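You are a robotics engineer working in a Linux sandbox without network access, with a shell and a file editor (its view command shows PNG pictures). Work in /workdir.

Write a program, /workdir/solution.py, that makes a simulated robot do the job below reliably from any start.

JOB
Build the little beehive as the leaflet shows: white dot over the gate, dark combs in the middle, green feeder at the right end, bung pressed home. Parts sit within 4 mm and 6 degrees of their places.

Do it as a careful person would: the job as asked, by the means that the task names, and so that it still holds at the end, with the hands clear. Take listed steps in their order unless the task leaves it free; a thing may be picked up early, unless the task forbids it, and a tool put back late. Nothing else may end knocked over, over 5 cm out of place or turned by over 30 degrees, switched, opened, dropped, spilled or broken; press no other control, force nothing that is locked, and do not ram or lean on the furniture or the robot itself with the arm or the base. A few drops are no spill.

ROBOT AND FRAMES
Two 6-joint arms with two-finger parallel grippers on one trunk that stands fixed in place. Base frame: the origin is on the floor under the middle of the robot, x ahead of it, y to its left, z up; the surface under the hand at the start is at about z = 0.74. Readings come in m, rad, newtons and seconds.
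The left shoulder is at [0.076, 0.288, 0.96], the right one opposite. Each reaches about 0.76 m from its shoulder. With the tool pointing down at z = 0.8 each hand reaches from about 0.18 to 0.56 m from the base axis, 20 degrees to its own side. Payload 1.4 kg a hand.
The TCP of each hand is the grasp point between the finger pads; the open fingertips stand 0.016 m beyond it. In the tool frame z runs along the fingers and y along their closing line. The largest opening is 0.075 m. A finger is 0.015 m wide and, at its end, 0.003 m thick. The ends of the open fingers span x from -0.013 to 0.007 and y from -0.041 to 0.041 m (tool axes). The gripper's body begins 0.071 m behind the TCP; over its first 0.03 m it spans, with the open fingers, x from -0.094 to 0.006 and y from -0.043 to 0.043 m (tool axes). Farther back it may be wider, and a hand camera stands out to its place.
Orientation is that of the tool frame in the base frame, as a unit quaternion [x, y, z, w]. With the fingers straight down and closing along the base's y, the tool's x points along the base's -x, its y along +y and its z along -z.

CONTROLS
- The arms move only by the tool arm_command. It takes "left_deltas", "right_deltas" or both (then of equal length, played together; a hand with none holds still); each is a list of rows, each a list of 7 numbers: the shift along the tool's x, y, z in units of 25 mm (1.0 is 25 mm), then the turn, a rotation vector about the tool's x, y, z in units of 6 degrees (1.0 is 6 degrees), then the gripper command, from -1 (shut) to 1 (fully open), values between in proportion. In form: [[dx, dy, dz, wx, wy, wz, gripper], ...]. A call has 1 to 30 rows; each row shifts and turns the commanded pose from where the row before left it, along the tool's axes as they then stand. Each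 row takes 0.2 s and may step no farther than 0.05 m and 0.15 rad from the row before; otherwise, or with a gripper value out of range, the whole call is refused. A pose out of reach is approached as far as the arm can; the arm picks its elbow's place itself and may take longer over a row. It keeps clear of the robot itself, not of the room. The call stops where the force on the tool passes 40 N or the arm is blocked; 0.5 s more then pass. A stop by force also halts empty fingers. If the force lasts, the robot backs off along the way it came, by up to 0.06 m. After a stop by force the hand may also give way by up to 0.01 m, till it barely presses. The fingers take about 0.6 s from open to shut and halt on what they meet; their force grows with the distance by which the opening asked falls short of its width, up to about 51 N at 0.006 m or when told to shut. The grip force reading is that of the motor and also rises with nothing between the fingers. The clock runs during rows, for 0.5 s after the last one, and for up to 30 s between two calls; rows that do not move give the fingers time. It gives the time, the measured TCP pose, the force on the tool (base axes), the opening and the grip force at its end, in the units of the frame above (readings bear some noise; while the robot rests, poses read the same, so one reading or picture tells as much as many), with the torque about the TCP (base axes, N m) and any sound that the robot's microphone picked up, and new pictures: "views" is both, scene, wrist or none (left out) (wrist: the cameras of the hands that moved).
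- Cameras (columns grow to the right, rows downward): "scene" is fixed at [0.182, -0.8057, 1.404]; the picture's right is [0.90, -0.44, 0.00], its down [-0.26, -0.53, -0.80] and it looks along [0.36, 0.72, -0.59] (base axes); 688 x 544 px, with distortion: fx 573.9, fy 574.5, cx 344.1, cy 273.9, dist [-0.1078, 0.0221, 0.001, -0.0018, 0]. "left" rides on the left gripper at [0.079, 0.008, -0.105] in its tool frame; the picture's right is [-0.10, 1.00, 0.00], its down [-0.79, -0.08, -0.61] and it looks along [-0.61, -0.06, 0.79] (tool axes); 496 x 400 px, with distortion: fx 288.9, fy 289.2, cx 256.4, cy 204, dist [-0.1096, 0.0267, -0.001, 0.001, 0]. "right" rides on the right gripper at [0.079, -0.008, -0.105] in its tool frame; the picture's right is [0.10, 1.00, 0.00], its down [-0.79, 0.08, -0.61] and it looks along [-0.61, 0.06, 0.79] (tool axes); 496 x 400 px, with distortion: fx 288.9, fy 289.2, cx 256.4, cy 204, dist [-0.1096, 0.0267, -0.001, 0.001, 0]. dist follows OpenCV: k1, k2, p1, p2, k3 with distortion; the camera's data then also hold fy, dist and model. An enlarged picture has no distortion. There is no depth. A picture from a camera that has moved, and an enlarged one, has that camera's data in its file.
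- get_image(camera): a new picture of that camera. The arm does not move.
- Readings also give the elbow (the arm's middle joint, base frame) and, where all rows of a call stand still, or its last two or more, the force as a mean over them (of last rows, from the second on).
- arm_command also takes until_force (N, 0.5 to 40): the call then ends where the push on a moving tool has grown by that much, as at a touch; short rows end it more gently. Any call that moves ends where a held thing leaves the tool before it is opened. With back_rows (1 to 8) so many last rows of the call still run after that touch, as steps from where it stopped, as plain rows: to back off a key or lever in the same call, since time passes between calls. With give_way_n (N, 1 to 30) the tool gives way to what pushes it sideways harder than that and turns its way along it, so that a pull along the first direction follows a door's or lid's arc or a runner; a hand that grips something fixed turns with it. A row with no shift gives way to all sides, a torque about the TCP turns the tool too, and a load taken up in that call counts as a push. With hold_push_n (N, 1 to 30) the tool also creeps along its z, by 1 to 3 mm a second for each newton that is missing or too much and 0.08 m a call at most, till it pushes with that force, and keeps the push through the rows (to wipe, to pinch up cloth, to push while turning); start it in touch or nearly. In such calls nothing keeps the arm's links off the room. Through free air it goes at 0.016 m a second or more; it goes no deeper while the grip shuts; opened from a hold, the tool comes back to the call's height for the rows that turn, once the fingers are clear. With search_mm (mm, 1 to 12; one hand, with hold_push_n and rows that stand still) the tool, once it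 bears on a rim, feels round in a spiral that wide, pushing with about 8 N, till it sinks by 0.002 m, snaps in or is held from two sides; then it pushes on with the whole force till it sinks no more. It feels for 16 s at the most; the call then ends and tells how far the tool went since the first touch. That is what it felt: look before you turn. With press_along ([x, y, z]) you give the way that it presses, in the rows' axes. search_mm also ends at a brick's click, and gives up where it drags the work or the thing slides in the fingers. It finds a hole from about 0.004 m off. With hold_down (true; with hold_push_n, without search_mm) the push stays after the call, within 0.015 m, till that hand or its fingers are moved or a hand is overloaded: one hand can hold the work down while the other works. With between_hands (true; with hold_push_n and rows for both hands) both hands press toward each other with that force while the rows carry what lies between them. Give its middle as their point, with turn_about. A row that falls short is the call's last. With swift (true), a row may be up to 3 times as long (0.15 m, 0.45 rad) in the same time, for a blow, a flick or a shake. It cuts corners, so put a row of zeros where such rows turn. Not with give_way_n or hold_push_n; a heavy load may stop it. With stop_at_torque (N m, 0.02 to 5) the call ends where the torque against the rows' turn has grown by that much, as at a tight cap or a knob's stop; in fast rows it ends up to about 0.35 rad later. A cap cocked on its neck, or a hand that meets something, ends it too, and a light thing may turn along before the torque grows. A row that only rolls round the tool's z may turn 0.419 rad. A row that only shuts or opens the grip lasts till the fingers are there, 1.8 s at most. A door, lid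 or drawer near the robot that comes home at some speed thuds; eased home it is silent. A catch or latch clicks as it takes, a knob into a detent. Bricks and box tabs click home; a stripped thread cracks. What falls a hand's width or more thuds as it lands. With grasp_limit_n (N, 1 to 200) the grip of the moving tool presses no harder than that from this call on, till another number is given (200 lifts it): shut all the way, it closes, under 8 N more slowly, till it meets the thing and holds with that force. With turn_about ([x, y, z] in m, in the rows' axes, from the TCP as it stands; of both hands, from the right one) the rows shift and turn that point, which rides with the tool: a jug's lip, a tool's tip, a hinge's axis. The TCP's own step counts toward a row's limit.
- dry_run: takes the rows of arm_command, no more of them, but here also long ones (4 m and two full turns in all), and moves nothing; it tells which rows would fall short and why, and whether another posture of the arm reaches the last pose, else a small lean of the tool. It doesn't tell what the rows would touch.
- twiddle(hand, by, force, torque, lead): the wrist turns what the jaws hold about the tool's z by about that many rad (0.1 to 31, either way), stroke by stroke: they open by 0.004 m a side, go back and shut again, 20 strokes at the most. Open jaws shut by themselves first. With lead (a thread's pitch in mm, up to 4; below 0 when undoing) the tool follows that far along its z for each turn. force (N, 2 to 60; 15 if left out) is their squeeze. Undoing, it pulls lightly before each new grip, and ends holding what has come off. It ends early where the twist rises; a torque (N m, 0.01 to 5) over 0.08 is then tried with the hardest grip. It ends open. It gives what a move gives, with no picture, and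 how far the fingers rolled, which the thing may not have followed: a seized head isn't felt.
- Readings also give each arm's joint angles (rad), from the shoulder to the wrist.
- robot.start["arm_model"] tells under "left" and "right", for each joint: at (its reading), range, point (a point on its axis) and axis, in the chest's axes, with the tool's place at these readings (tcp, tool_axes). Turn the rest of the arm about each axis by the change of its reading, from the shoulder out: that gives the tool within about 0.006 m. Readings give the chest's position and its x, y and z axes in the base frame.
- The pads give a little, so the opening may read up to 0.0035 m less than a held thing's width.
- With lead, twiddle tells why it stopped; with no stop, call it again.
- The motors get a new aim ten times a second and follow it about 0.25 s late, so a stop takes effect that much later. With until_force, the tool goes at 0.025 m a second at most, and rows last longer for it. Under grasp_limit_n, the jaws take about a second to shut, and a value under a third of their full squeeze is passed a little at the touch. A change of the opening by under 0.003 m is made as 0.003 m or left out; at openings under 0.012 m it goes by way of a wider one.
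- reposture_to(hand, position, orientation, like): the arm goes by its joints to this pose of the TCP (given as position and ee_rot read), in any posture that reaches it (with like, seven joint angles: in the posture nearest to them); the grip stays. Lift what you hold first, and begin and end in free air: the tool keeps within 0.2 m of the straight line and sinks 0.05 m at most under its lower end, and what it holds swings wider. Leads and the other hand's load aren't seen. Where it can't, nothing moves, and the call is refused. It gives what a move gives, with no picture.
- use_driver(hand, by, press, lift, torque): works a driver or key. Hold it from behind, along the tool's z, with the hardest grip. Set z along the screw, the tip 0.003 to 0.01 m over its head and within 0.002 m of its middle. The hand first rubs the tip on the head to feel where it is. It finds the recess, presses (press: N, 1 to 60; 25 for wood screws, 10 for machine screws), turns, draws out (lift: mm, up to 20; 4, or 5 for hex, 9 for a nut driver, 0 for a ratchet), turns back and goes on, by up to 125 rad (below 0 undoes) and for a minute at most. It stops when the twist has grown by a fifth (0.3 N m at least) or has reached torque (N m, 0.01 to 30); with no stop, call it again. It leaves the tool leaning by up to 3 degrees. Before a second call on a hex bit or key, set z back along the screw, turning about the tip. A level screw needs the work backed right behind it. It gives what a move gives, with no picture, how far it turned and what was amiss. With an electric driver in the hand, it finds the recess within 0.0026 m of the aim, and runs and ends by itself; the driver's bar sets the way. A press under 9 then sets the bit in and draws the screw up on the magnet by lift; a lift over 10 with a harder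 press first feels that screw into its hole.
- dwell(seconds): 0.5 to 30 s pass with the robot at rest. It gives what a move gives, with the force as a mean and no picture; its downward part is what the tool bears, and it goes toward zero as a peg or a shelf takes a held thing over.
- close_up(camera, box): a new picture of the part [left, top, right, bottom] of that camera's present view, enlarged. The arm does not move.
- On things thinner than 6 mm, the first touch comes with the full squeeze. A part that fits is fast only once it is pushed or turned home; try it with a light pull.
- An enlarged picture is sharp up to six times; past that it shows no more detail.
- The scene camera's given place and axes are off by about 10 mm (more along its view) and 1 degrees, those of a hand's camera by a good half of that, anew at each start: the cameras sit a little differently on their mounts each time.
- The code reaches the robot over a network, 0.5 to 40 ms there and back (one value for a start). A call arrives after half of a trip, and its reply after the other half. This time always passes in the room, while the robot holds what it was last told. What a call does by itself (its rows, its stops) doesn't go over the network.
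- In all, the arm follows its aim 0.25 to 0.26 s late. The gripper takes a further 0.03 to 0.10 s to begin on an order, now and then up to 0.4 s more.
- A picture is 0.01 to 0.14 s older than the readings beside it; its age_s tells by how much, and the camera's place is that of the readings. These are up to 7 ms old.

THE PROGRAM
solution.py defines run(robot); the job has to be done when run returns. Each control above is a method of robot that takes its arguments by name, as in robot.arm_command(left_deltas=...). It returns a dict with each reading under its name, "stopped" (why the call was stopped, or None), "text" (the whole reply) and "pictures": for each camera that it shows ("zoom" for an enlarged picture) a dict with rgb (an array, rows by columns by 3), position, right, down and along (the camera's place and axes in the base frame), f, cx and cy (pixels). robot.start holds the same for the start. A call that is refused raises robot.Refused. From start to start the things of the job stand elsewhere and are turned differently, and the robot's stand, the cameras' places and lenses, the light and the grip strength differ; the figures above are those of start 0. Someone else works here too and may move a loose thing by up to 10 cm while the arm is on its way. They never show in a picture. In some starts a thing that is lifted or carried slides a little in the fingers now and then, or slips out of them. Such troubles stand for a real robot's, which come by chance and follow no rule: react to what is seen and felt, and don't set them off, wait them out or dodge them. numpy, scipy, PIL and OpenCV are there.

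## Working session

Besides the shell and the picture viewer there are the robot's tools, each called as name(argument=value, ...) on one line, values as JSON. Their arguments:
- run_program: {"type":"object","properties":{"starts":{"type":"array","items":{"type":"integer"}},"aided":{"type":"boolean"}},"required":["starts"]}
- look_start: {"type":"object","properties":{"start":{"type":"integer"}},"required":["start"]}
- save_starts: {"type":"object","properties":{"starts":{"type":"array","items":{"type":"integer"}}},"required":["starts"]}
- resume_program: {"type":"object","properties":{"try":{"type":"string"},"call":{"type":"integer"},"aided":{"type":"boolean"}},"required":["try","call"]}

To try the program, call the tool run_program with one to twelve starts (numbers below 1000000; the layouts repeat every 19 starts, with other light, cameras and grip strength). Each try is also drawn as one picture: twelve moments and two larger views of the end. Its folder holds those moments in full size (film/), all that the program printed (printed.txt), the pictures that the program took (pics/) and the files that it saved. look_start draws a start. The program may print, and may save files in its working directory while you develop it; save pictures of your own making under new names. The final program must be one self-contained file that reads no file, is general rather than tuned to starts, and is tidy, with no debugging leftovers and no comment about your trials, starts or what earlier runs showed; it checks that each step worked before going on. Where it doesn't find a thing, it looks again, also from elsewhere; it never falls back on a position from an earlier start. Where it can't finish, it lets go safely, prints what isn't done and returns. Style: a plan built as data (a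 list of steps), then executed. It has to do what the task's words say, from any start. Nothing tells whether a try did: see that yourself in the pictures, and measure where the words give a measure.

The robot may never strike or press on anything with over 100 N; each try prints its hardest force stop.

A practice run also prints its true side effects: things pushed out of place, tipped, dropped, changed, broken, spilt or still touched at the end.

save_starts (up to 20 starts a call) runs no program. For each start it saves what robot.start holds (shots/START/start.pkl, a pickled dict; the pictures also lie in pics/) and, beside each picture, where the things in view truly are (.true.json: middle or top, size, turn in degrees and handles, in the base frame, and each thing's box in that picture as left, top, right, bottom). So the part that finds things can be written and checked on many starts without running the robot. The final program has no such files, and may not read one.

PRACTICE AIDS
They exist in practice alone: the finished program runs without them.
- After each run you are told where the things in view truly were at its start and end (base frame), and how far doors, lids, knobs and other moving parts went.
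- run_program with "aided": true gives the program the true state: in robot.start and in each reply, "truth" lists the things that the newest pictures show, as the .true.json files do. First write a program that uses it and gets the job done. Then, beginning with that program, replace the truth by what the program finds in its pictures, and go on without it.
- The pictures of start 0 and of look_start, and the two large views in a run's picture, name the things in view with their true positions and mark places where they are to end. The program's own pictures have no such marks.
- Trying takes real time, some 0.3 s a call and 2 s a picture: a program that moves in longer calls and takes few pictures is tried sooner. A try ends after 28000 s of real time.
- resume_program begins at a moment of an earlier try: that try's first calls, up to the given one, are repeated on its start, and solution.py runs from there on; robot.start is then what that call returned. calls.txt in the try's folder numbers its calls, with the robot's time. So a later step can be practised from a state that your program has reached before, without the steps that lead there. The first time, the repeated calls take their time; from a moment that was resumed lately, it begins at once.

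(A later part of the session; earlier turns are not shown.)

run_program(starts=[5010,5011,5012,5013,5014,5015,5016,5017,5018,5019])

```text
start 5010: the program ran to its end; ended at 886 s after 459 calls; force stops 0; side effects: none; picture: runs/053_start5010/film.png
truly, at the start (base frame, m): hive floor middle [0.6, -0.007, 0.758], turned -16.0 degrees; entrance gate middle [0.392, 0.012, 0.765], turned -62.0 degrees; hive box middle [0.714, 0.358, 0.795], turned -103.0 degrees; foundation frame middle [0.434, -0.235, 0.797], turned -94.0 degrees; foundation frame middle [0.424, -0.358, 0.797], turned -94.0 degrees; comb frame middle [0.431, -0.276, 0.797], turned -94.0 degrees; comb frame middle [0.418, -0.44, 0.797], turned -94.0 degrees; foundation frame middle [0.421, -0.399, 0.797], turned -94.0 degrees; frame feeder middle [0.427, -0.317, 0.797], turned -94.0 degrees; crown board middle [0.46, 0.356, 0.752], turned -122.0 degrees; hive roof middle [0.711, -0.42, 0.785], turned -124.0 degrees; cork bung middle [0.372, -0.096, 0.755], turned -130.0 degrees; frame rack middle [0.426, -0.338, 0.789], turned -94.0 degrees; gate block middle [0.392, 0.012, 0.748], turned -62.0 degrees
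truly, at the end (base frame, m): hive floor middle [0.537, -0.067, 0.758], turned -107.0 degrees; entrance gate middle [0.472, -0.048, 0.778], turned -107.0 degrees; hive box middle [0.553, -0.071, 0.813], turned -107.0 degrees; crown board middle [0.552, -0.071, 0.88], turned -107.0 degrees; hive roof middle [0.553, -0.07, 0.901], turned -106.0 degrees; gate block middle [0.39, 0.011, 0.748], turned -62.0 degrees
The beehive is built.

start 5011: the program ran to its end; ended at 1584 s after 749 calls; force stops 1, the hardest at 40 N; side effects: none; picture: runs/053_start5011/film.png
truly, at the start (base frame, m): hive floor middle [0.547, 0.054, 0.758], turned -86.0 degrees; entrance gate middle [0.374, 0.077, 0.765], turned -97.0 degrees; hive box middle [0.611, 0.351, 0.795], turned -92.0 degrees; foundation frame middle [0.371, -0.185, 0.797], turned -86.0 degrees; foundation frame middle [0.379, -0.308, 0.797], turned -86.0 degrees; comb frame middle [0.374, -0.226, 0.797], turned -86.0 degrees; comb frame middle [0.385, -0.39, 0.797], turned -86.0 degrees; foundation frame middle [0.382, -0.349, 0.797], turned -86.0 degrees; frame feeder middle [0.376, -0.267, 0.797], turned -86.0 degrees; crown board middle [0.41, 0.417, 0.752], turned 81.0 degrees; hive roof middle [0.571, -0.274, 0.785], turned -89.0 degrees; cork bung middle [0.299, 0.032, 0.755], turned -84.0 degrees; frame rack middle [0.378, -0.287, 0.789], turned -86.0 degrees; gate block middle [0.374, 0.077, 0.748], turned -97.0 degrees
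truly, at the end (base frame, m): hive floor middle [0.518, 0.035, 0.758], turned -89.0 degrees; entrance gate middle [0.451, 0.035, 0.778], turned -90.0 degrees; hive box middle [0.536, 0.036, 0.813], turned -89.0 degrees; comb frame middle [0.537, 0.019, 0.817], turned -90.0 degrees; comb frame middle [0.536, 0.054, 0.817], turned -89.0 degrees; crown board middle [0.54, 0.035, 0.88], turned 90.0 degrees; hive roof middle [0.571, -0.274, 0.785], turned -89.0 degrees; cork bung middle [0.353, -0.04, 0.758], turned -91.0 degrees; frame rack middle [0.38, -0.287, 0.789], turned -86.0 degrees
Not done: bung, roof

start 5012: the program ran to its end; ended at 810 s after 432 calls; force stops 0; side effects: none; picture: runs/053_start5012/film.png
truly, at the start (base frame, m): hive floor middle [0.601, 0.065, 0.758], turned 167.0 degrees; entrance gate middle [0.364, 0.097, 0.765], turned -73.0 degrees; hive box middle [0.658, 0.345, 0.795], turned -84.0 degrees; foundation frame middle [0.475, -0.2, 0.797], turned -95.0 degrees; foundation frame middle [0.464, -0.323, 0.797], turned -95.0 degrees; comb frame middle [0.471, -0.241, 0.797], turned -95.0 degrees; comb frame middle [0.456, -0.404, 0.797], turned -95.0 degrees; foundation frame middle [0.46, -0.363, 0.797], turned -95.0 degrees; frame feeder middle [0.467, -0.282, 0.797], turned -95.0 degrees; crown board middle [0.466, 0.406, 0.752], turned -89.0 degrees; hive roof middle [0.665, -0.24, 0.785], turned -86.0 degrees; cork bung middle [0.465, -0.111, 0.755], turned -37.0 degrees; gate block middle [0.364, 0.097, 0.748], turned -73.0 degrees; frame rack middle [0.466, -0.302, 0.789], turned -95.0 degrees
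truly, at the end (base frame, m): hive floor middle [0.543, 0.054, 0.758], turned 165.0 degrees; entrance gate middle [0.56, 0.119, 0.778], turned -15.0 degrees; hive box middle [0.539, 0.036, 0.813], turned 165.0 degrees; crown board middle [0.538, 0.036, 0.88], turned -15.0 degrees; hive roof middle [0.54, 0.036, 0.901], turned 164.0 degrees; cork bung middle [0.538, 0.036, 0.893], turned -12.0 degrees; frame rack middle [0.467, -0.302, 0.789], turned -95.0 degrees; gate block middle [0.362, 0.097, 0.748], turned -73.0 degrees
The beehive is built.

start 5013: the program ran to its end; ended at 1284 s after 644 calls; force stops 0; side effects: none; picture: runs/053_start5013/film.png
truly, at the start (base frame, m): hive floor middle [0.697, 0.105, 0.758], turned -96.0 degrees; entrance gate middle [0.533, 0.147, 0.765], turned -95.0 degrees; hive box middle [0.723, 0.486, 0.795], turned 74.0 degrees; foundation frame middle [0.534, -0.144, 0.797], turned -98.0 degrees; foundation frame middle [0.517, -0.265, 0.797], turned -98.0 degrees; comb frame middle [0.528, -0.184, 0.797], turned -98.0 degrees; comb frame middle [0.506, -0.347, 0.797], turned -98.0 degrees; foundation frame middle [0.511, -0.306, 0.797], turned -98.0 degrees; frame feeder middle [0.523, -0.225, 0.797], turned -98.0 degrees; crown board middle [0.512, 0.395, 0.752], turned -91.0 degrees; hive roof middle [0.748, -0.342, 0.785], turned -84.0 degrees; cork bung middle [0.5, 0.025, 0.755], turned 134.0 degrees; gate block middle [0.533, 0.147, 0.748], turned -95.0 degrees; frame rack middle [0.52, -0.245, 0.789], turned -98.0 degrees
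truly, at the end (base frame, m): hive floor middle [0.647, 0.03, 0.758], turned -111.0 degrees; entrance gate middle [0.584, 0.053, 0.778], turned -111.0 degrees; hive box middle [0.663, 0.023, 0.813], turned -112.0 degrees; crown board middle [0.663, 0.023, 0.88], turned -112.0 degrees; hive roof middle [0.663, 0.024, 0.901], turned 68.0 degrees; cork bung middle [0.663, 0.023, 0.893], turned 81.0 degrees; gate block middle [0.531, 0.147, 0.748], turned -95.0 degrees; frame rack middle [0.521, -0.245, 0.789], turned -98.0 degrees
The beehive is built.

start 5014: the program ran to its end; ended at 931 s after 490 calls; force stops 0; side effects: none; picture: runs/053_start5014/film.png
truly, at the start (base frame, m): hive floor middle [0.674, 0.001, 0.758], turned 85.0 degrees; entrance gate middle [0.486, 0.107, 0.765], turned -54.0 degrees; hive box middle [0.708, 0.371, 0.795], turned 11.0 degrees; foundation frame middle [0.463, -0.211, 0.797], turned -87.0 degrees; foundation frame middle [0.469, -0.334, 0.797], turned -87.0 degrees; comb frame middle [0.465, -0.252, 0.797], turned -87.0 degrees; comb frame middle [0.473, -0.416, 0.797], turned -87.0 degrees; foundation frame middle [0.471, -0.375, 0.797], turned -87.0 degrees; frame feeder middle [0.467, -0.293, 0.797], turned -87.0 degrees; crown board middle [0.463, 0.312, 0.752], turned -91.0 degrees; hive roof middle [0.701, -0.337, 0.785], turned -100.0 degrees; cork bung middle [0.432, 0.002, 0.755], turned -114.0 degrees; frame rack middle [0.468, -0.313, 0.789], turned -87.0 degrees
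truly, at the end (base frame, m): hive floor middle [0.622, -0.025, 0.758], turned -37.0 degrees; entrance gate middle [0.581, -0.079, 0.778], turned -38.0 degrees; hive box middle [0.632, -0.012, 0.813], turned -37.0 degrees; hive roof middle [0.632, -0.011, 0.901], turned 142.0 degrees; frame rack middle [0.471, -0.313, 0.789], turned -87.0 degrees; gate block middle [0.486, 0.107, 0.748], turned -54.0 degrees
The beehive is built.

start 5015: the program ran to its end; ended at 875 s after 471 calls; force stops 0; side effects: none; picture: runs/053_start5015/film.png
truly, at the start (base frame, m): hive floor middle [0.647, -0.008, 0.758], turned 167.0 degrees; entrance gate middle [0.433, -0.015, 0.765], turned -98.0 degrees; hive box middle [0.755, 0.321, 0.795], turned -175.0 degrees; foundation frame middle [0.446, -0.207, 0.797], turned -90.0 degrees; foundation frame middle [0.447, -0.33, 0.797], turned -90.0 degrees; comb frame middle [0.446, -0.248, 0.797], turned -90.0 degrees; comb frame middle [0.447, -0.412, 0.797], turned -90.0 degrees; foundation frame middle [0.447, -0.371, 0.797], turned -90.0 degrees; frame feeder middle [0.446, -0.289, 0.797], turned -90.0 degrees; crown board middle [0.504, 0.35, 0.752], turned -84.0 degrees; hive roof middle [0.642, -0.39, 0.785], turned -85.0 degrees; cork bung middle [0.42, -0.118, 0.755], turned 88.0 degrees; frame rack middle [0.446, -0.31, 0.789], turned -90.0 degrees; gate block middle [0.433, -0.015, 0.748], turned -98.0 degrees
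truly, at the end (base frame, m): hive floor middle [0.622, -0.037, 0.758], turned 152.0 degrees; hive box middle [0.614, -0.052, 0.813], turned 153.0 degrees; crown board middle [0.615, -0.051, 0.88], turned -27.0 degrees; hive roof middle [0.614, -0.051, 0.901], turned -28.0 degrees; frame rack middle [0.448, -0.309, 0.789], turned -90.0 degrees
The beehive is built.

start 5016: the program ran to its end; ended at 909 s after 471 calls; force stops 0; side effects: none; picture: runs/053_start5016/film.png
truly, at the start (base frame, m): hive floor middle [0.608, 0.014, 0.758], turned -86.0 degrees; entrance gate middle [0.429, 0.048, 0.765], turned -120.0 degrees; hive box middle [0.709, 0.323, 0.795], turned -7.0 degrees; foundation frame middle [0.411, -0.193, 0.797], turned -92.0 degrees; foundation frame middle [0.407, -0.316, 0.797], turned -92.0 degrees; comb frame middle [0.409, -0.234, 0.797], turned -92.0 degrees; comb frame middle [0.404, -0.398, 0.797], turned -92.0 degrees; foundation frame middle [0.405, -0.357, 0.797], turned -92.0 degrees; frame feeder middle [0.408, -0.275, 0.797], turned -92.0 degrees; crown board middle [0.431, 0.3, 0.752], turned -94.0 degrees; hive roof middle [0.608, -0.347, 0.785], turned -82.0 degrees; cork bung middle [0.41, -0.062, 0.755], turned -102.0 degrees; gate block middle [0.429, 0.048, 0.748], turned -120.0 degrees; frame rack middle [0.407, -0.295, 0.789], turned -92.0 degrees
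truly, at the end (base frame, m): hive floor middle [0.604, 0.028, 0.758], turned -72.0 degrees; entrance gate middle [0.54, 0.007, 0.778], turned -72.0 degrees; hive box middle [0.621, 0.034, 0.813], turned -72.0 degrees; hive roof middle [0.62, 0.034, 0.901], turned 107.0 degrees; frame rack middle [0.411, -0.295, 0.789], turned -92.0 degrees; gate block middle [0.428, 0.049, 0.748], turned -120.0 degrees
The beehive is built.

start 5017: the program ran to its end; ended at 820 s after 427 calls; force stops 0; side effects: none; picture: runs/053_start5017/film.png
truly, at the start (base frame, m): hive floor middle [0.567, -0.016, 0.758], turned 9.0 degrees; entrance gate middle [0.359, 0.118, 0.765], turned -87.0 degrees; hive box middle [0.586, 0.338, 0.795], turned 88.0 degrees; foundation frame middle [0.362, -0.202, 0.797], turned -88.0 degrees; foundation frame middle [0.366, -0.325, 0.797], turned -88.0 degrees; comb frame middle [0.363, -0.243, 0.797], turned -88.0 degrees; comb frame middle [0.369, -0.407, 0.797], turned -88.0 degrees; foundation frame middle [0.368, -0.366, 0.797], turned -88.0 degrees; frame feeder middle [0.365, -0.284, 0.797], turned -88.0 degrees; crown board middle [0.396, 0.323, 0.752], turned -88.0 degrees; hive roof middle [0.582, -0.344, 0.785], turned -79.0 degrees; cork bung middle [0.353, -0.035, 0.755], turned 42.0 degrees; frame rack middle [0.365, -0.305, 0.789], turned -88.0 degrees; gate block middle [0.359, 0.118, 0.748], turned -87.0 degrees
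truly, at the end (base frame, m): hive floor middle [0.508, 0.041, 0.758], turned 97.0 degrees; hive box middle [0.491, 0.04, 0.813], turned 97.0 degrees; crown board middle [0.49, 0.04, 0.88], turned -83.0 degrees; hive roof middle [0.49, 0.039, 0.901], turned 97.0 degrees; cork bung middle [0.49, 0.04, 0.893], turned 105.0 degrees; gate block middle [0.359, 0.118, 0.748], turned -87.0 degrees; frame rack middle [0.37, -0.304, 0.789], turned -88.0 degrees
The beehive is built.

start 5018: the program ran to its end; ended at 1040 s after 510 calls; force stops 0; side effects: none; picture: runs/053_start5018/film.png
truly, at the start (base frame, m): hive floor middle [0.616, 0.058, 0.758], turned -80.0 degrees; entrance gate middle [0.412, 0.152, 0.765], turned -94.0 degrees; hive box middle [0.712, 0.446, 0.795], turned -137.0 degrees; foundation frame middle [0.404, -0.167, 0.797], turned -91.0 degrees; foundation frame middle [0.402, -0.29, 0.797], turned -91.0 degrees; comb frame middle [0.404, -0.208, 0.797], turned -91.0 degrees; comb frame middle [0.401, -0.372, 0.797], turned -91.0 degrees; foundation frame middle [0.402, -0.331, 0.797], turned -91.0 degrees; frame feeder middle [0.403, -0.249, 0.797], turned -91.0 degrees; crown board middle [0.47, 0.355, 0.752], turned -98.0 degrees; hive roof middle [0.619, -0.283, 0.785], turned -94.0 degrees; cork bung middle [0.368, -0.006, 0.755], turned -134.0 degrees; frame rack middle [0.403, -0.27, 0.789], turned -91.0 degrees; gate block middle [0.412, 0.152, 0.748], turned -94.0 degrees
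truly, at the end (base frame, m): hive floor middle [0.552, 0.014, 0.758], turned 163.0 degrees; hive box middle [0.548, -0.003, 0.813], turned 163.0 degrees; crown board middle [0.547, -0.003, 0.88], turned 163.0 degrees; hive roof middle [0.548, -0.001, 0.901], turned 163.0 degrees; cork bung middle [0.547, -0.003, 0.893], turned -144.0 degrees; gate block middle [0.411, 0.153, 0.748], turned -94.0 degrees; frame rack middle [0.405, -0.271, 0.789], turned -90.0 degrees
The beehive is built.

start 5019: the program ran to its end; ended at 936 s after 479 calls; force stops 0; side effects: none; picture: runs/053_start5019/film.png
truly, at the start (base frame, m): hive floor middle [0.652, 0.007, 0.758], turned -95.0 degrees; entrance gate middle [0.479, 0.104, 0.765], turned -86.0 degrees; hive box middle [0.699, 0.39, 0.795], turned 89.0 degrees; foundation frame middle [0.451, -0.131, 0.797], turned -90.0 degrees; foundation frame middle [0.45, -0.254, 0.797], turned -90.0 degrees; comb frame middle [0.45, -0.172, 0.797], turned -90.0 degrees; comb frame middle [0.449, -0.336, 0.797], turned -90.0 degrees; foundation frame middle [0.449, -0.295, 0.797], turned -90.0 degrees; frame feeder middle [0.45, -0.213, 0.797], turned -90.0 degrees; crown board middle [0.505, 0.386, 0.752], turned -103.0 degrees; hive roof middle [0.819, -0.305, 0.785], turned -2.0 degrees; cork bung middle [0.402, -0.002, 0.755], turned -118.0 degrees; gate block middle [0.479, 0.104, 0.748], turned -86.0 degrees; frame rack middle [0.45, -0.233, 0.789], turned -90.0 degrees
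truly, at the end (base frame, m): hive floor middle [0.608, -0.032, 0.758], turned 129.0 degrees; hive box middle [0.594, -0.044, 0.813], turned 129.0 degrees; hive roof middle [0.595, -0.045, 0.901], turned 129.0 degrees; frame rack middle [0.453, -0.234, 0.789], turned -90.0 degrees; gate block middle [0.478, 0.104, 0.748], turned -86.0 degrees
The beehive is built.
```

View /workdir/runs/053_start5011/film.png

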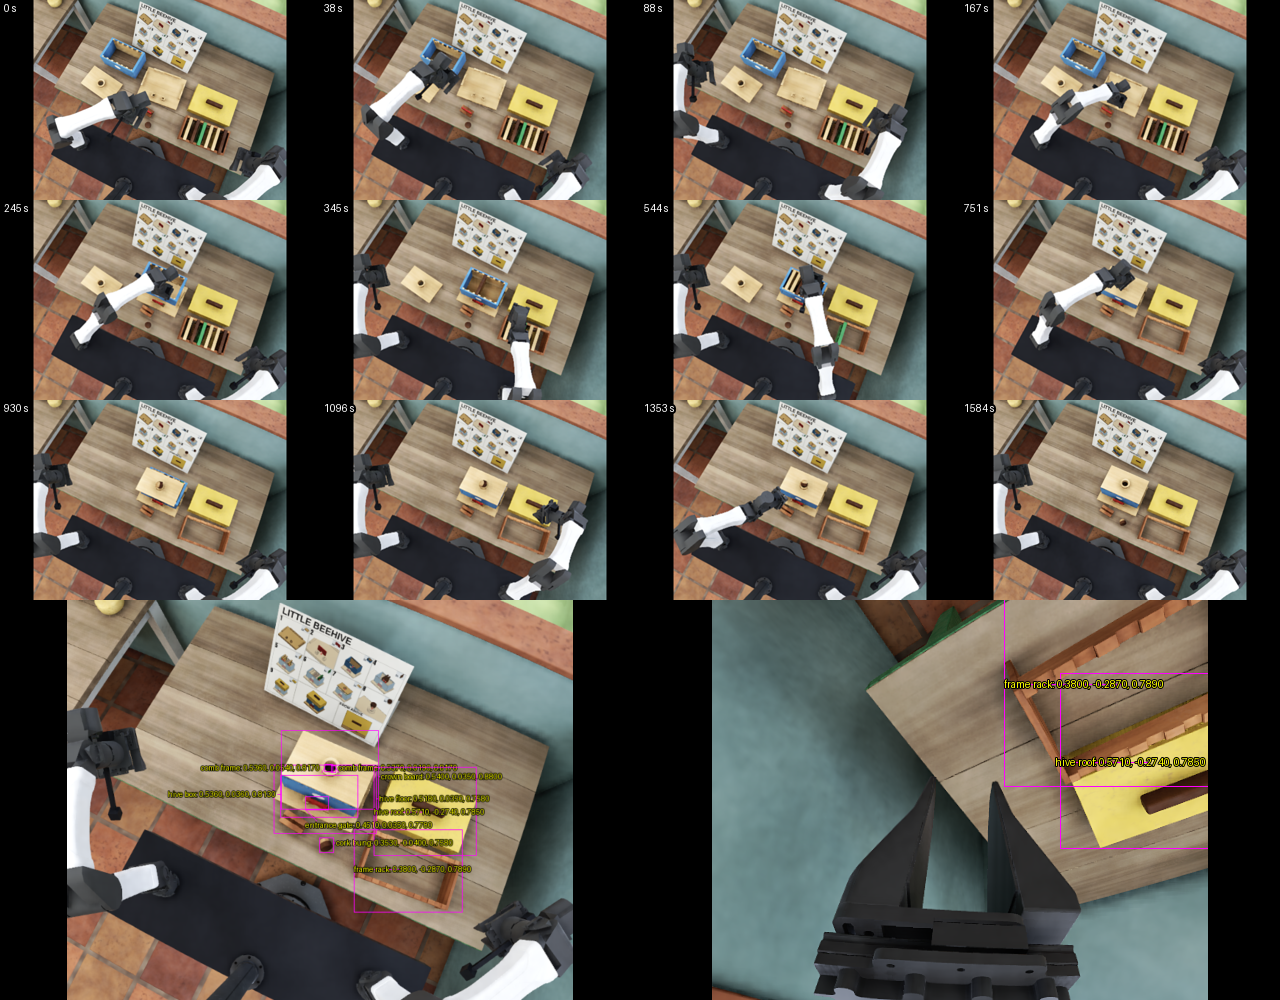

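```bash
cd /workdir/runs/053_start5011; ls; cat printed.txt | head; wc -l calls.txt; sed -n '345,470p' calls.txt | cut -c1-150
```

```text
calls.txt
film
film.png
pics
printed.txt
solution.py
Not done: bung, roof
749 calls.txt
345 664.2 s arm_command
346 665.3 s arm_command
347 666.7 s arm_command
348 669.0 s arm_command
349 669.0 s get_image
350 669.0 s close_up
351 669.7 s close_up
352 677.4 s arm_command
353 679.9 s arm_command
354 679.9 s close_up
355 680.2 s get_image
356 680.2 s close_up
357 682.7 s arm_command
358 684.4 s arm_command
359 685.7 s arm_command
360 688.1 s arm_command
361 688.1 s get_image
362 688.1 s close_up
363 695.9 s arm_command
364 699.0 s arm_command
365 699.0 s get_image
366 699.1 s close_up
367 701.4 s arm_command
368 703.5 s arm_command
369 703.5 s get_image
370 703.6 s close_up
371 705.9 s arm_command
372 707.7 s arm_command
373 709.4 s arm_command
374 711.3 s arm_command
375 713.0 s arm_command
376 714.4 s arm_command
377 719.5 s arm_command
378 721.4 s arm_command
379 721.5 s get_image
380 721.5 s close_up
381 723.8 s arm_command
382 725.6 s arm_command
383 727.3 s arm_command
384 729.0 s arm_command
385 730.8 s arm_command
386 732.1 s arm_command
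387 737.2 s arm_command
388 739.2 s arm_command
389 739.2 s get_image
390 739.2 s close_up
391 741.5 s arm_command
392 743.3 s arm_command
393 745.0 s arm_command
394 746.3 s arm_command
395 751.5 s arm_command
396 753.4 s arm_command
397 753.4 s get_image
398 753.4 s close_up
399 755.8 s arm_command
400 757.5 s arm_command
401 759.2 s arm_command
402 760.6 s arm_command
403 765.7 s arm_command
404 767.6 s arm_command
405 767.6 s get_image
406 767.7 s close_up
407 770.0 s arm_command
408 771.3 s arm_command
409 776.5 s arm_command
410 778.4 s arm_command
411 778.4 s get_image
412 778.4 s close_up
413 780.7 s arm_command
414 782.4 s arm_command
415 784.2 s arm_command
416 785.5 s arm_command
417 790.7 s arm_command
418 793.0 s arm_command
419 793.0 s close_up
420 800.0 s arm_command
421 803.1 s arm_command
422 803.1 s get_image
423 803.1 s close_up
424 810.3 s arm_command
425 812.8 s arm_command
426 815.9 s arm_command
427 815.9 s get_image
428 815.9 s close_up
429 818.7 s arm_command
430 820.5 s arm_command
431 822.8 s arm_command
432 822.8 s get_image
433 822.8 s close_up
434 825.1 s arm_command
435 826.9 s arm_command
436 828.6 s arm_command
437 830.3 s arm_command
438 832.1 s arm_command
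439 833.8 s arm_command
440 835.7 s arm_command
441 837.3 s arm_command
442 838.6 s arm_command
443 839.9 s arm_command
444 842.2 s arm_command
445 842.3 s get_image
446 842.3 s close_up
447 843.0 s close_up
448 850.0 s arm_command
449 851.9 s arm_command
450 851.9 s get_image
451 852.0 s close_up
452 860.0 s arm_command
453 861.1 s arm_command
454 867.8 s arm_command
455 872.4 s arm_command
456 872.4 s get_image
457 872.4 s close_up
458 879.9 s arm_command
459 884.4 s arm_command
460 884.4 s close_up
461 891.4 s arm_command
462 897.9 s arm_command
463 898.7 s arm_command
464 898.7 s get_image
465 898.7 s close_up
466 901.2 s arm_command
467 902.9 s arm_command
468 904.6 s arm_command
469 906.4 s arm_command
470 908.1 s arm_command
```

```bash
cd /workdir/dev; cat stub.py; echo ------; cat lab.py; echo ------; cat lg.sh; echo ------; cat st.py; echo -----; cat sr.py; ls
```

```text
import sys; sys.path.insert(0,'/workdir/dev')
from lab import *
def run(robot):
    go(robot)
------
# development harness
from s8_job import *
from dv import overlay, wire
import pickle, time, traceback
np.set_printoptions(precision=1,suppress=True,linewidth=200)
MM=np.array([1e3,1e3,1e3,57.3,57.3,57.3])
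NM={'hive floor':'floor','hive box':'box','crown board':'crown board','hive roof':'roof','cork bung':'bung','entrance gate':'gate','gate block':'gate block','frame rack':'rack','foundation frame':'foundation','comb frame':'comb','frame feeder':'feeder','leaflet':'leaflet'}
def fm(T): return f'({T[0,3]*1000:.0f},{T[1,3]*1000:.0f},{T[2,3]*1000:.0f},{math.degrees(yaw_of(T)):.0f})'
def show(part,r):
    if r is None: return 'NONE'
    k=part.kind; o=''
    def gr(h,g): return f"{h[0]}{math.degrees(math.acos(-k.G[g][2,2])):.0f}{'s' if k.slide[g] else ''}{np.round(k.G[g][:2,3]*1e3).astype(int)}"
    for m in r:
        if m[0]=='take': o+=gr(m[1],m[2])+(f'~{math.degrees(m[3]):.0f}' if m[3] else '')
        if m[0]=='put': o+='>'+fm(m[1])
        if m[0]=='pass': o+='='+fm(m[1])+gr(m[2],m[3])
    return o
class Tap:
    """records all calls"""
    def __init__(s,robot): s.r=robot; s.start=robot.start; s.Refused=robot.Refused; s.log=[]; s.n=0; s.truth={}; s.time=0; s.spent=0
    def __getattr__(s,name):
        def f(**k):
            t=time.time(); r=getattr(s.r,name)(**k); s.n+=1; s.time=r.get('time_s',s.time); s.spent+=time.time()-t
            s.log.append((name,k,{a:b for a,b in r.items() if a!='pictures'}))
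            odd={a:b for a,b in r.items() if not a.startswith(('left','right','chest','time','truth','text','pictures','taken')) and 'times;' not in a and not a.startswith('stop') and b}
            if odd: s.say('REPLY',odd)
            if r.get('truth'): s.truth=r['truth']
            return r
        return f
class Lab(Builder):
    short=False
    def __init__(s,robot):
        s.f=open('log.txt','w'); s.n=0; s.t0=time.time(); s.tap=Tap(robot); s.tap.say=s.say; super().__init__(s.tap,leaflet_steps())
    def say(s,*a): print(f'[{s.tap.n} {s.tap.time:.0f}s {time.time()-s.t0:.0f}]',*a,file=s.f,flush=True)
    def note(s,tag,*w):
        if tag=='fit':
            F,views,rated,bad=w
            s.snaps=getattr(s,'snaps',[])+[(s.n+k,v.camera.T,v.camera.name,v.f,v.c,v.dist,[(p.name,p.T) for p in s.parts+s.robot_bodies()]) for k,v in enumerate(views)]
            for v in views: cv2.imwrite(f'r{s.n:03d}.jpg',v.rgb[...,::-1],[1,95]); cv2.imwrite(f'o{s.n:03d}.jpg',overlay(v,F.edges)[...,::-1]); s.n+=1
            moved=[f'{b.name[:4]}{twist(st,b.local)*MM}' for b,st in zip(F.free,F.start) if gap(st,b.local)[0]>.002 or gap(st,b.local)[1]>.025]
            s.say(f'  o{s.n-len(views)}',' '.join(f'{p.name[:3]}:{q:.1f}/{n}/{l:.1f}' for p,(q,n,l) in rated.items() if n>=10 and (l<.45 or isinstance(p.parent,Arm))),*moved,'BAD' if bad else '',*[p.name for p in bad])
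        elif tag=='calibrated':
            s.say('FOUND',s.report(s.tap.start.get('truth',[])),'scene',twist(camera_pose(s.tap.start['pictures']['scene']),s.scene.T)*MM)
            if s.short: raise SystemError
        elif tag in('candidate','tried'): s.say(tag,w[0].name,fm(w[0].T),*[f'{x:.2f}' for x in w[1:]])
        elif tag=='route': s.say('ROUTE',w[0].name,fm(w[0].T),show(*w),f'{s.planner.last:.1f}')
        elif len(w)>2 and isinstance(w[-1],Part):
            s.say(tag,*[x*MM if np.shape(x)==(6,) else x for x in w[:-2]],'| err',s.err(*w[-2:]))
        else: s.say(tag,*[x*MM if isinstance(x,np.ndarray) and x.shape==(6,) else x for x in w])
    def true(s,p):
        c=apply(p.T,p.shape.centre); T=[t for t in s.tap.truth if NM.get(t['name'])==p.name]
        return min(T,key=lambda t:np.linalg.norm(t['centre']-c)) if T else None
    def err(s,p,o):
        a,b=s.true(p),s.true(o)
        if not a or not b: return ''
        d=(apply(p.T,p.shape.centre)-apply(o.T,o.shape.centre))-(np.array(a['centre'])-b['centre'])
        return f"{d@o.T[:3,:3]*1e3} t{a['tilt']}"
    def keep(s):
        d={k:v for k,v in s.__dict__.items() if k not in('f','tap','robot','t0','last','n')}; d['snaps']=[]
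        for a in s.arms.values(): a.robot=a.on_reply=None
        pickle.dump(d,open(f'state{s.tap.n}.pkl','wb'))
        for a in s.arms.values(): a.robot,a.on_reply=s.tap,s.on_reply
    @classmethod
    def restore(cls,robot,path):
        s=cls.__new__(cls); s.__dict__.update(pickle.load(open(path,'rb'))); s.f=open('log.txt','w'); s.n=0; s.t0=time.time(); s.robot=s.tap=Tap(robot); s.tap.say=s.say; s.tap.n=int(path.split('state')[-1][:-4])
        for a in s.arms.values(): a.robot,a.on_reply=s.tap,s.on_reply
        for a in s.arms.values(): a.servo.restart(a.q)
        s.kinds=make_kinds(); s.planner.shunned={}; s.planner.daring=False
        for h,a in s.arms.items():
            a.shape=palm_shape(); a.camera.shape=a.camera.shape or camera_shape(pose((.0795,SIDE[h]*.008,-.1046),a.camera.local[:3,:3]),a.camera.local)
        for p in s.parts+s.lost:
            p.kind=s.kinds[p.name]; p.shape=p.kind.shape
            for k,v in Part(p.name,p.kind,p.T).__dict__.items(): p.__dict__.setdefault(k,v)
        for old,new in zip(s.steps[::-1],leaflet_steps()[::-1]):
            old.__dict__.update({k:v for k,v in new.__dict__.items() if k not in('part','rounds','failures','accepted','tries','aim_off') or k not in old.__dict__})
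        return s
    def from_truth(s):
        for arm in s.arms.values(): s.park(arm)
        v=View(s.picture('scene'),s.scene); T=list(s.tap.truth); have={t['name'] for t in T}; T+=[t for t in s.tap.start['truth'] if t['name'] not in have]
        s.say([t['name'] for t in T])
        for t in sorted(T,key=lambda t:t['name'] not in('frame rack','gate block')):
            if t['name'] in NM:
                n=NM[t['name']]; s.add(n,flat(*t['centre'][:2],t['foot_top_z'][0],math.radians(t['yaw'])),FLAT,s.part('rack') if n in('comb','foundation','feeder') else s.part('gate block') if n=='gate' else None)
        if not any(p.name=='leaflet' for p in s.parts):
            c=Colours(v,s.robot_bodies()).candidates(s.kinds['leaflet'].shape,pose((0,0,.74)),1,np.array([.85,.05]),(.25,.4)); s.add('leaflet',c[0][1],FLAT*400)
        s.say([p.name for p in s.parts]); s.fit([v]); s.planner.map_table()
    def report(s,truth):
        o=''
        for p in s.parts:
            T=[t for t in truth if NM.get(t['name'])==p.name]
            if T and p.name!='leaflet':
                c=apply(p.T,p.shape.centre); t=min(T,key=lambda t:np.linalg.norm(t['centre']-c))
                o+=f" {p.name[:3]} {np.linalg.norm(c-t['centre'])*1e3:.0f},{math.degrees(wrap(yaw_of(p.T)-math.radians(t['yaw']),2*math.pi/p.kind.turns)):.0f}"+(f'[{p.sureness:.0f}]' if p.sureness<1e9 else '')
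        return o+' LOST '*bool(s.lost)+' '.join(p.name for p in s.lost)
    def save(s):
        s.say('robot calls took',round(s.tap.spent)); pickle.dump((s.tap.start,[(n,k,{a:b for a,b in r.items() if a!='pictures'}) for n,k,r in s.tap.log]),open('log.pkl','wb')); pickle.dump(s.snaps,open('snaps.pkl','wb'))
def go(robot,state=None,cls=None):
    cls=cls or Lab
    c=cls.restore(robot,state) if state else cls(robot)
    try:
        c.build(); c.finish(); c.say('END',[s.name for s in c.steps if not c.done(s)])
    except Exception: c.say(traceback.format_exc())
    finally: c.save()
------
#!/bin/bash
# usage: lg.sh run [from] [to]  -- short log
f=$(ls -d /workdir/runs/$1* | head -1)/log.txt
awk -v a=${2:-0} -v b=${3:-99999} '{n=substr($1,2)+0; if(n>=a && n<=b) print}' $f | grep -v "^\[[0-9 s]*\]   o" | grep -v "candidate\|tried\|sides\|best of\|^ \[\|] frames\| down \| pressed \| gap \|REPLY .'stop" | cut -c1-150
------
# per part: calls, aims, dips, mishaps
import sys,glob,re
for d in sorted(sum([glob.glob('/workdir/runs/'+a+'*') for a in sys.argv[1:]],[])):
    rows=[]; o=''
    for l in open(d+'/log.txt',errors='ignore'):
        m=re.match(r'\[(\d+) (\d+)s \d+\] (\S+) ?(.*)',l)
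        if not m:
            if 'Error' in l: o+=' '+l.strip()
            continue
        n,t,tag,rest=m.groups()
        if tag=='ROUTE': rows.append([rest[:4],int(n),0,0,'',re.sub(r'\[[^]]*\]|\([^)]*\)| [\d.]+$','',rest.split(') ',1)[1]).strip()])
        elif rows and tag=='aimed': rows[-1][2]+=1
        elif rows and tag=='dipped': rows[-1][3]+=1
        elif rows and tag=='MISHAP': rows[-1][4]+=' !'+rest[:60]
        elif tag=='END': o+=f' END {n} calls {t}s '+rest
    print(d.split('/')[-1],o); print('   ','; '.join(f'{r[1]} {r[0]} {r[5]} a{r[2]}d{r[3]}{r[4]}' for r in rows))
-----
# sheet of overlays, brightened: run "[n,..]" cols w [raw]
import sys,cv2,glob,numpy as np
sys.path.insert(0,'/workdir/dev')
from sheet import sheet
run=sys.argv[1]; idx=eval(sys.argv[2]); cols=int(sys.argv[3]); w=int(sys.argv[4]); k='r' if len(sys.argv)>5 else 'o'
run=glob.glob(f'/workdir/runs/{run}*')[0]
g=lambda im:(255*(im/255.)**0.55).astype('uint8')
sheet([(i,g(cv2.imread(f'{run}/{k}{i:03d}.jpg'))[...,::-1]) for i in idx if glob.glob(f'{run}/o{i:03d}.jpg')],'/tmp/s.png',cols,w)
__pycache__
build.py
cand1.py
dv.py
ed.py
ex10.py
ex9.py
fake.py
fallback1.py
fitkin.py
lab.py
lg.sh
meas.py
models0.py
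modfit.py
old_see.py
s1_kin.py
s2_shape.py
s3_see.py
s4_arm.py
s5_find.py
s6_plan.py
s7_cell.py
s8_job.py
sh.py
sheet.py
sm.sh
sr.py
st.py
stub.py
t1.py
t10.py
t11.py
t12.py
t13.py
t14.py
t15.py
t16.py
t17.py
t18.py
t19.py
t2.py
t20.py
t21.py
t22.py
t23.py
t24.py
t25.py
t26.py
t27.py
t28.py
t29.py
t3.py
t30.py
t31.py
t32.py
t33.py
t34.py
t35.py
t36.py
t4.py
t40.py
t41.py
t42.py
t43.py
t44.py
t45.py
t46.py
t47.py
t48.py
t49.py
t5.py
t50.py
t51.py
t52.py
t53.py
t54.py
t55.py
t56.py
t57.py
t58.py
t59.py
t6.py
t60.py
t61.py
t62.py
t7.py
t8.py
t9.py
tr.py
ver.py
xlib.py
```

```bash
cd /workdir/runs/053_start5011; ls pics | grep png | tr '\n' ' ' | tail -c 3500; echo; sed -n '470,749p' calls.txt | awk '{printf "%s:%s:%s ", $1,$2,substr($4,1,1)}'
```

```text
ght.png 057_zoom.png 058_left.png 059_zoom.png 065_left.png 066_zoom.png 073_left.png 074_zoom.png 075_zoom.png 076_zoom.png 079_zoom.png 080_left.png 081_zoom.png 086_left.png 087_zoom.png 089_left.png 090_zoom.png 095_left.png 096_zoom.png 109_left.png 110_zoom.png 111_zoom.png 115_zoom.png 116_left.png 117_zoom.png 122_left.png 123_zoom.png 127_left.png 128_zoom.png 131_left.png 132_zoom.png 143_left.png 144_zoom.png 145_zoom.png 151_zoom.png 152_right.png 153_zoom.png 158_right.png 159_zoom.png 163_right.png 164_zoom.png 167_right.png 168_zoom.png 172_right.png 173_zoom.png 185_right.png 186_zoom.png 187_zoom.png 191_zoom.png 192_right.png 193_zoom.png 197_right.png 198_zoom.png 202_right.png 203_zoom.png 205_right.png 206_zoom.png 209_right.png 210_zoom.png 218_right.png 219_zoom.png 220_zoom.png 223_zoom.png 224_right.png 225_zoom.png 231_right.png 232_zoom.png 236_right.png 237_zoom.png 239_right.png 240_zoom.png 244_right.png 245_zoom.png 253_right.png 254_zoom.png 255_zoom.png 259_zoom.png 260_right.png 261_zoom.png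 265_right.png 266_zoom.png 269_right.png 270_zoom.png 272_right.png 273_zoom.png 280_right.png 281_zoom.png 292_right.png 293_zoom.png 294_zoom.png 298_zoom.png 299_right.png 300_zoom.png 304_right.png 305_zoom.png 308_right.png 309_zoom.png 311_right.png 312_zoom.png 318_right.png 319_zoom.png 329_right.png 330_zoom.png 331_zoom.png 334_zoom.png 335_right.png 336_zoom.png 341_right.png 342_zoom.png 345_right.png 346_zoom.png 348_right.png 349_zoom.png 353_right.png 354_zoom.png 363_right.png 364_zoom.png 365_zoom.png 370_zoom.png 371_left.png 372_zoom.png 377_left.png 378_zoom.png 381_left.png 382_zoom.png 384_left.png 385_zoom.png 390_left.png 391_zoom.png 392_zoom.png 396_zoom.png 397_left.png 398_zoom.png 403_left.png 404_zoom.png 407_left.png 408_zoom.png 411_left.png 412_zoom.png 422_left.png 423_zoom.png 432_left.png 433_zoom.png 441_left.png 442_zoom.png 449_left.png 450_zoom.png 455_left.png 456_zoom.png 464_zoom.png 467_right.png 468_zoom.png 472_left.png 473_zoom.png 477_left.png 478_zoom.png 491_left.png 492_zoom.png 493_zoom.png 496_left.png 497_zoom.png 502_right.png 503_zoom.png 507_zoom.png 511_right.png 512_zoom.png 523_zoom.png 530_left.png 531_zoom.png 544_left.png 545_zoom.png 546_zoom.png 550_left.png 551_zoom.png 557_right.png 558_zoom.png 565_zoom.png 566_left.png 567_zoom.png 571_left.png 572_zoom.png 574_left.png 575_zoom.png 577_left.png 578_zoom.png 584_left.png 585_zoom.png 586_zoom.png 589_left.png 590_zoom.png 596_right.png 597_zoom.png 602_zoom.png 603_left.png 604_zoom.png 609_left.png 610_zoom.png 611_zoom.png 614_right.png 615_zoom.png 620_left.png 621_zoom.png 624_left.png 625_zoom.png 629_left.png 630_zoom.png 636_left.png 637_zoom.png 642_left.png 643_zoom.png 655_left.png 656_zoom.png 657_zoom.png 659_left.png 660_zoom.png 666_right.png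 667_zoom.png 674_zoom.png 675_left.png 676_zoom.png 680_left.png 681_zoom.png 683_left.png 684_zoom.png 689_left.png 690_zoom.png 696_left.png 697_zoom.png 698_zoom.png 700_left.png 701_zoom.png 714_zoom.png 717_left.png 718_zoom.png 723_right.png 724_zoom.png 729_zoom.png 730_left.png 731_zoom.png 735_left.png 736_zoom.png 737_zoom.png 740_right.png 741_zoom.png 747_left.png 748_zoom.png 755_left.png 756_zoom.png 757_zoom.png 759_left.png 760_zoom.png 766_right.png 767_zoom.png 774_zoom.png 775_left.png 776_zoom.png 781_left.png 782_zoom.png 783_zoom.png 786_right.png 787_zoom.png 791_left.png 792_zoom.png 801_left.png 802_zoom.png 803_zoom.png 
470:908.1:a 471:909.8:a 472:911.6:a 473:912.9:a 474:914.2:a 475:916.6:a 476:916.6:c 477:923.8:a 478:930.4:a 479:931.3:a 480:938.2:a 481:943.9:a 482:944.0:g 483:944.0:c 484:949.2:a 485:951.0:a 486:952.7:a 487:954.4:a 488:956.2:a 489:957.9:a 490:959.6:a 491:961.4:a 492:963.1:a 493:967.0:a 494:968.1:a 495:970.5:a 496:970.5:g 497:970.5:c 498:974.5:c 499:981.5:a 500:982.7:a 501:982.7:g 502:982.7:c 503:990.0:a 504:994.5:a 505:1001.2:a 506:1007.8:a 507:1008.9:a 508:1008.9:g 509:1008.9:c 510:1016.2:a 511:1022.7:a 512:1024.5:a 513:1031.3:a 514:1036.0:a 515:1036.1:c 516:1036.3:g 517:1036.4:c 518:1039.4:a 519:1040.7:a 520:1042.8:a 521:1042.8:g 522:1042.8:c 523:1053.5:a 524:1053.5:g 525:1053.5:c 526:1056.5:a 527:1056.5:g 528:1056.5:c 529:1061.9:a 530:1063.6:a 531:1064.7:a 532:1066.0:a 533:1068.4:a 534:1068.4:g 535:1068.4:c 536:1072.2:c 537:1079.3:a 538:1081.0:a 539:1081.0:g 540:1081.1:c 541:1088.6:a 542:1089.5:a 543:1096.2:a 544:1100.7:a 545:1100.8:g 546:1100.8:c 547:1108.3:a 548:1113.0:a 549:1120.2:a 550:1125.8:a 551:1125.8:c 552:1126.1:g 553:1126.1:c 554:1129.3:a 555:1131.0:a 556:1132.4:a 557:1134.7:a 558:1134.7:g 559:1134.7:c 560:1137.0:c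 561:1144.0:a 562:1148.0:a 563:1148.0:g 564:1148.0:c 565:1155.4:a 566:1159.7:a 567:1165.8:a 568:1165.8:g 569:1165.8:c 570:1168.2:a 571:1170.3:a 572:1170.3:g 573:1170.4:c 574:1172.8:a 575:1174.5:a 576:1176.2:a 577:1176.2:g 578:1176.3:c 579:1178.6:a 580:1180.3:a 581:1181.7:a 582:1186.8:a 583:1188.7:a 584:1188.8:g 585:1188.8:c 586:1194.3:a 587:1196.0:a 588:1197.8:a 589:1199.5:a 590:1199.5:g 591:1199.5:c 592:1203.3:a 593:1205.1:a 594:1206.8:a 595:1208.1:a 596:1213.3:a 597:1215.2:a 598:1216.5:a 599:1217.7:a 600:1219.0:a 601:1221.3:a 602:1221.3:g 603:1221.4:c 604:1225.8:c 605:1232.4:a 606:1232.4:g 607:1232.5:c 608:1240.5:a 609:1244.8:a 610:1251.5:a 611:1258.1:a 612:1259.4:a 613:1259.4:g 614:1259.5:c 615:1267.2:a 616:1273.7:a 617:1275.2:a 618:1282.1:a 619:1287.4:a 620:1287.4:c 621:1287.9:g 622:1288.0:c 623:1292.5:a 624:1293.8:a 625:1295.9:a 626:1295.9:g 627:1296.0:c 628:1300.8:a 629:1300.9:g 630:1300.9:c 631:1304.4:a 632:1306.1:a 633:1307.8:a 634:1310.0:a 635:1310.0:g 636:1310.0:c 637:1312.3:a 638:1314.0:a 639:1315.2:a 640:1316.3:a 641:1318.6:a 642:1318.7:g 643:1318.7:c 644:1319.2:c 645:1323.5:a 646:1323.5:g 647:1323.5:c 648:1326.6:a 649:1328.3:a 650:1330.1:a 651:1331.8:a 652:1333.5:a 653:1335.3:a 654:1337.0:a 655:1338.7:a 656:1340.5:a 657:1343.1:a 658:1344.4:a 659:1346.7:a 660:1346.8:c 661:1353.5:a 662:1353.5:g 663:1353.5:c 664:1361.2:a 665:1365.9:a 666:1372.6:a 667:1376.3:a 668:1376.4:g 669:1376.4:c 670:1383.9:a 671:1387.7:a 672:1394.5:a 673:1399.9:a 674:1399.9:c 675:1400.2:g 676:1400.2:c 677:1403.9:a 678:1405.2:a 679:1407.5:a 680:1407.5:g 681:1407.6:c 682:1409.4:c 683:1416.4:a 684:1420.9:a 685:1420.9:g 686:1421.0:c 687:1428.2:a 688:1432.7:a 689:1441.8:a 690:1443.2:a 691:1443.2:g 692:1443.2:c 693:1445.3:a 694:1447.0:a 695:1449.4:a 696:1450.5:a 697:1451.8:a 698:1454.2:a 699:1454.2:g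 700:1454.2:c 701:1454.7:c 702:1461.3:a 703:1461.4:g 704:1461.4:c 705:1469.1:a 706:1475.7:a 707:1477.2:a 708:1483.9:a 709:1488.4:a 710:1488.4:g 711:1488.5:c 712:1495.7:a 713:1500.4:a 714:1507.4:a 715:1514.0:a 716:1515.5:a 717:1515.5:c 718:1515.8:g 719:1515.8:c 720:1518.3:a 721:1520.7:a 722:1522.0:a 723:1524.3:a 724:1524.3:g 725:1524.4:c 726:1525.5:c 727:1532.5:a 728:1535.2:a 729:1535.3:g 730:1535.3:c 731:1542.4:a 732:1545.6:a 733:1552.2:a 734:1552.2:g 735:1552.3:c 736:1554.4:a 737:1556.1:a 738:1557.8:a 739:1559.8:a 740:1562.3:a 741:1563.4:a 742:1564.8:a 743:1567.1:a 744:1567.1:g 745:1567.1:c 746:1568.4:c 747:1575.8:a 748:1582.4:a 749:1583.5:a 
```

```bash
cd /workdir/dev; cat > /tmp/pics.py <<'E'
import sys,glob,cv2,numpy as np
d=glob.glob('/workdir/runs/'+sys.argv[1]+'*')[0]; idx=eval(sys.argv[2]); cols=int(sys.argv[3]); W=int(sys.argv[4]); kind=sys.argv[5] if len(sys.argv)>5 else '*'
T=[]
for i in idx:
    for f in glob.glob(f'{d}/pics/{i:03d}_{kind}.png'):
        im=cv2.imread(f); s=W/max(im.shape[:2]); im=cv2.resize(im,None,fx=s,fy=s,interpolation=cv2.INTER_AREA); o=np.zeros((int(W*.82),W,3),'uint8'); im=im[:o.shape[0]]; o[:im.shape[0],:im.shape[1]]=im
        o=(255*(o/255.)**.7).astype('uint8'); cv2.putText(o,f.split('/')[-1][:-4],(3,14),0,.5,(0,255,255),1); T.append(o)
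while len(T)%cols: T.append(0*T[0])
cv2.imwrite('/tmp/s.png',np.vstack([np.hstack(T[k:k+cols]) for k in range(0,len(T),cols)]))
E
cp /tmp/pics.py pics.py; python3 pics.py 053_start5011 "range(370,500)" 8 250
```

```text
(no output)
```

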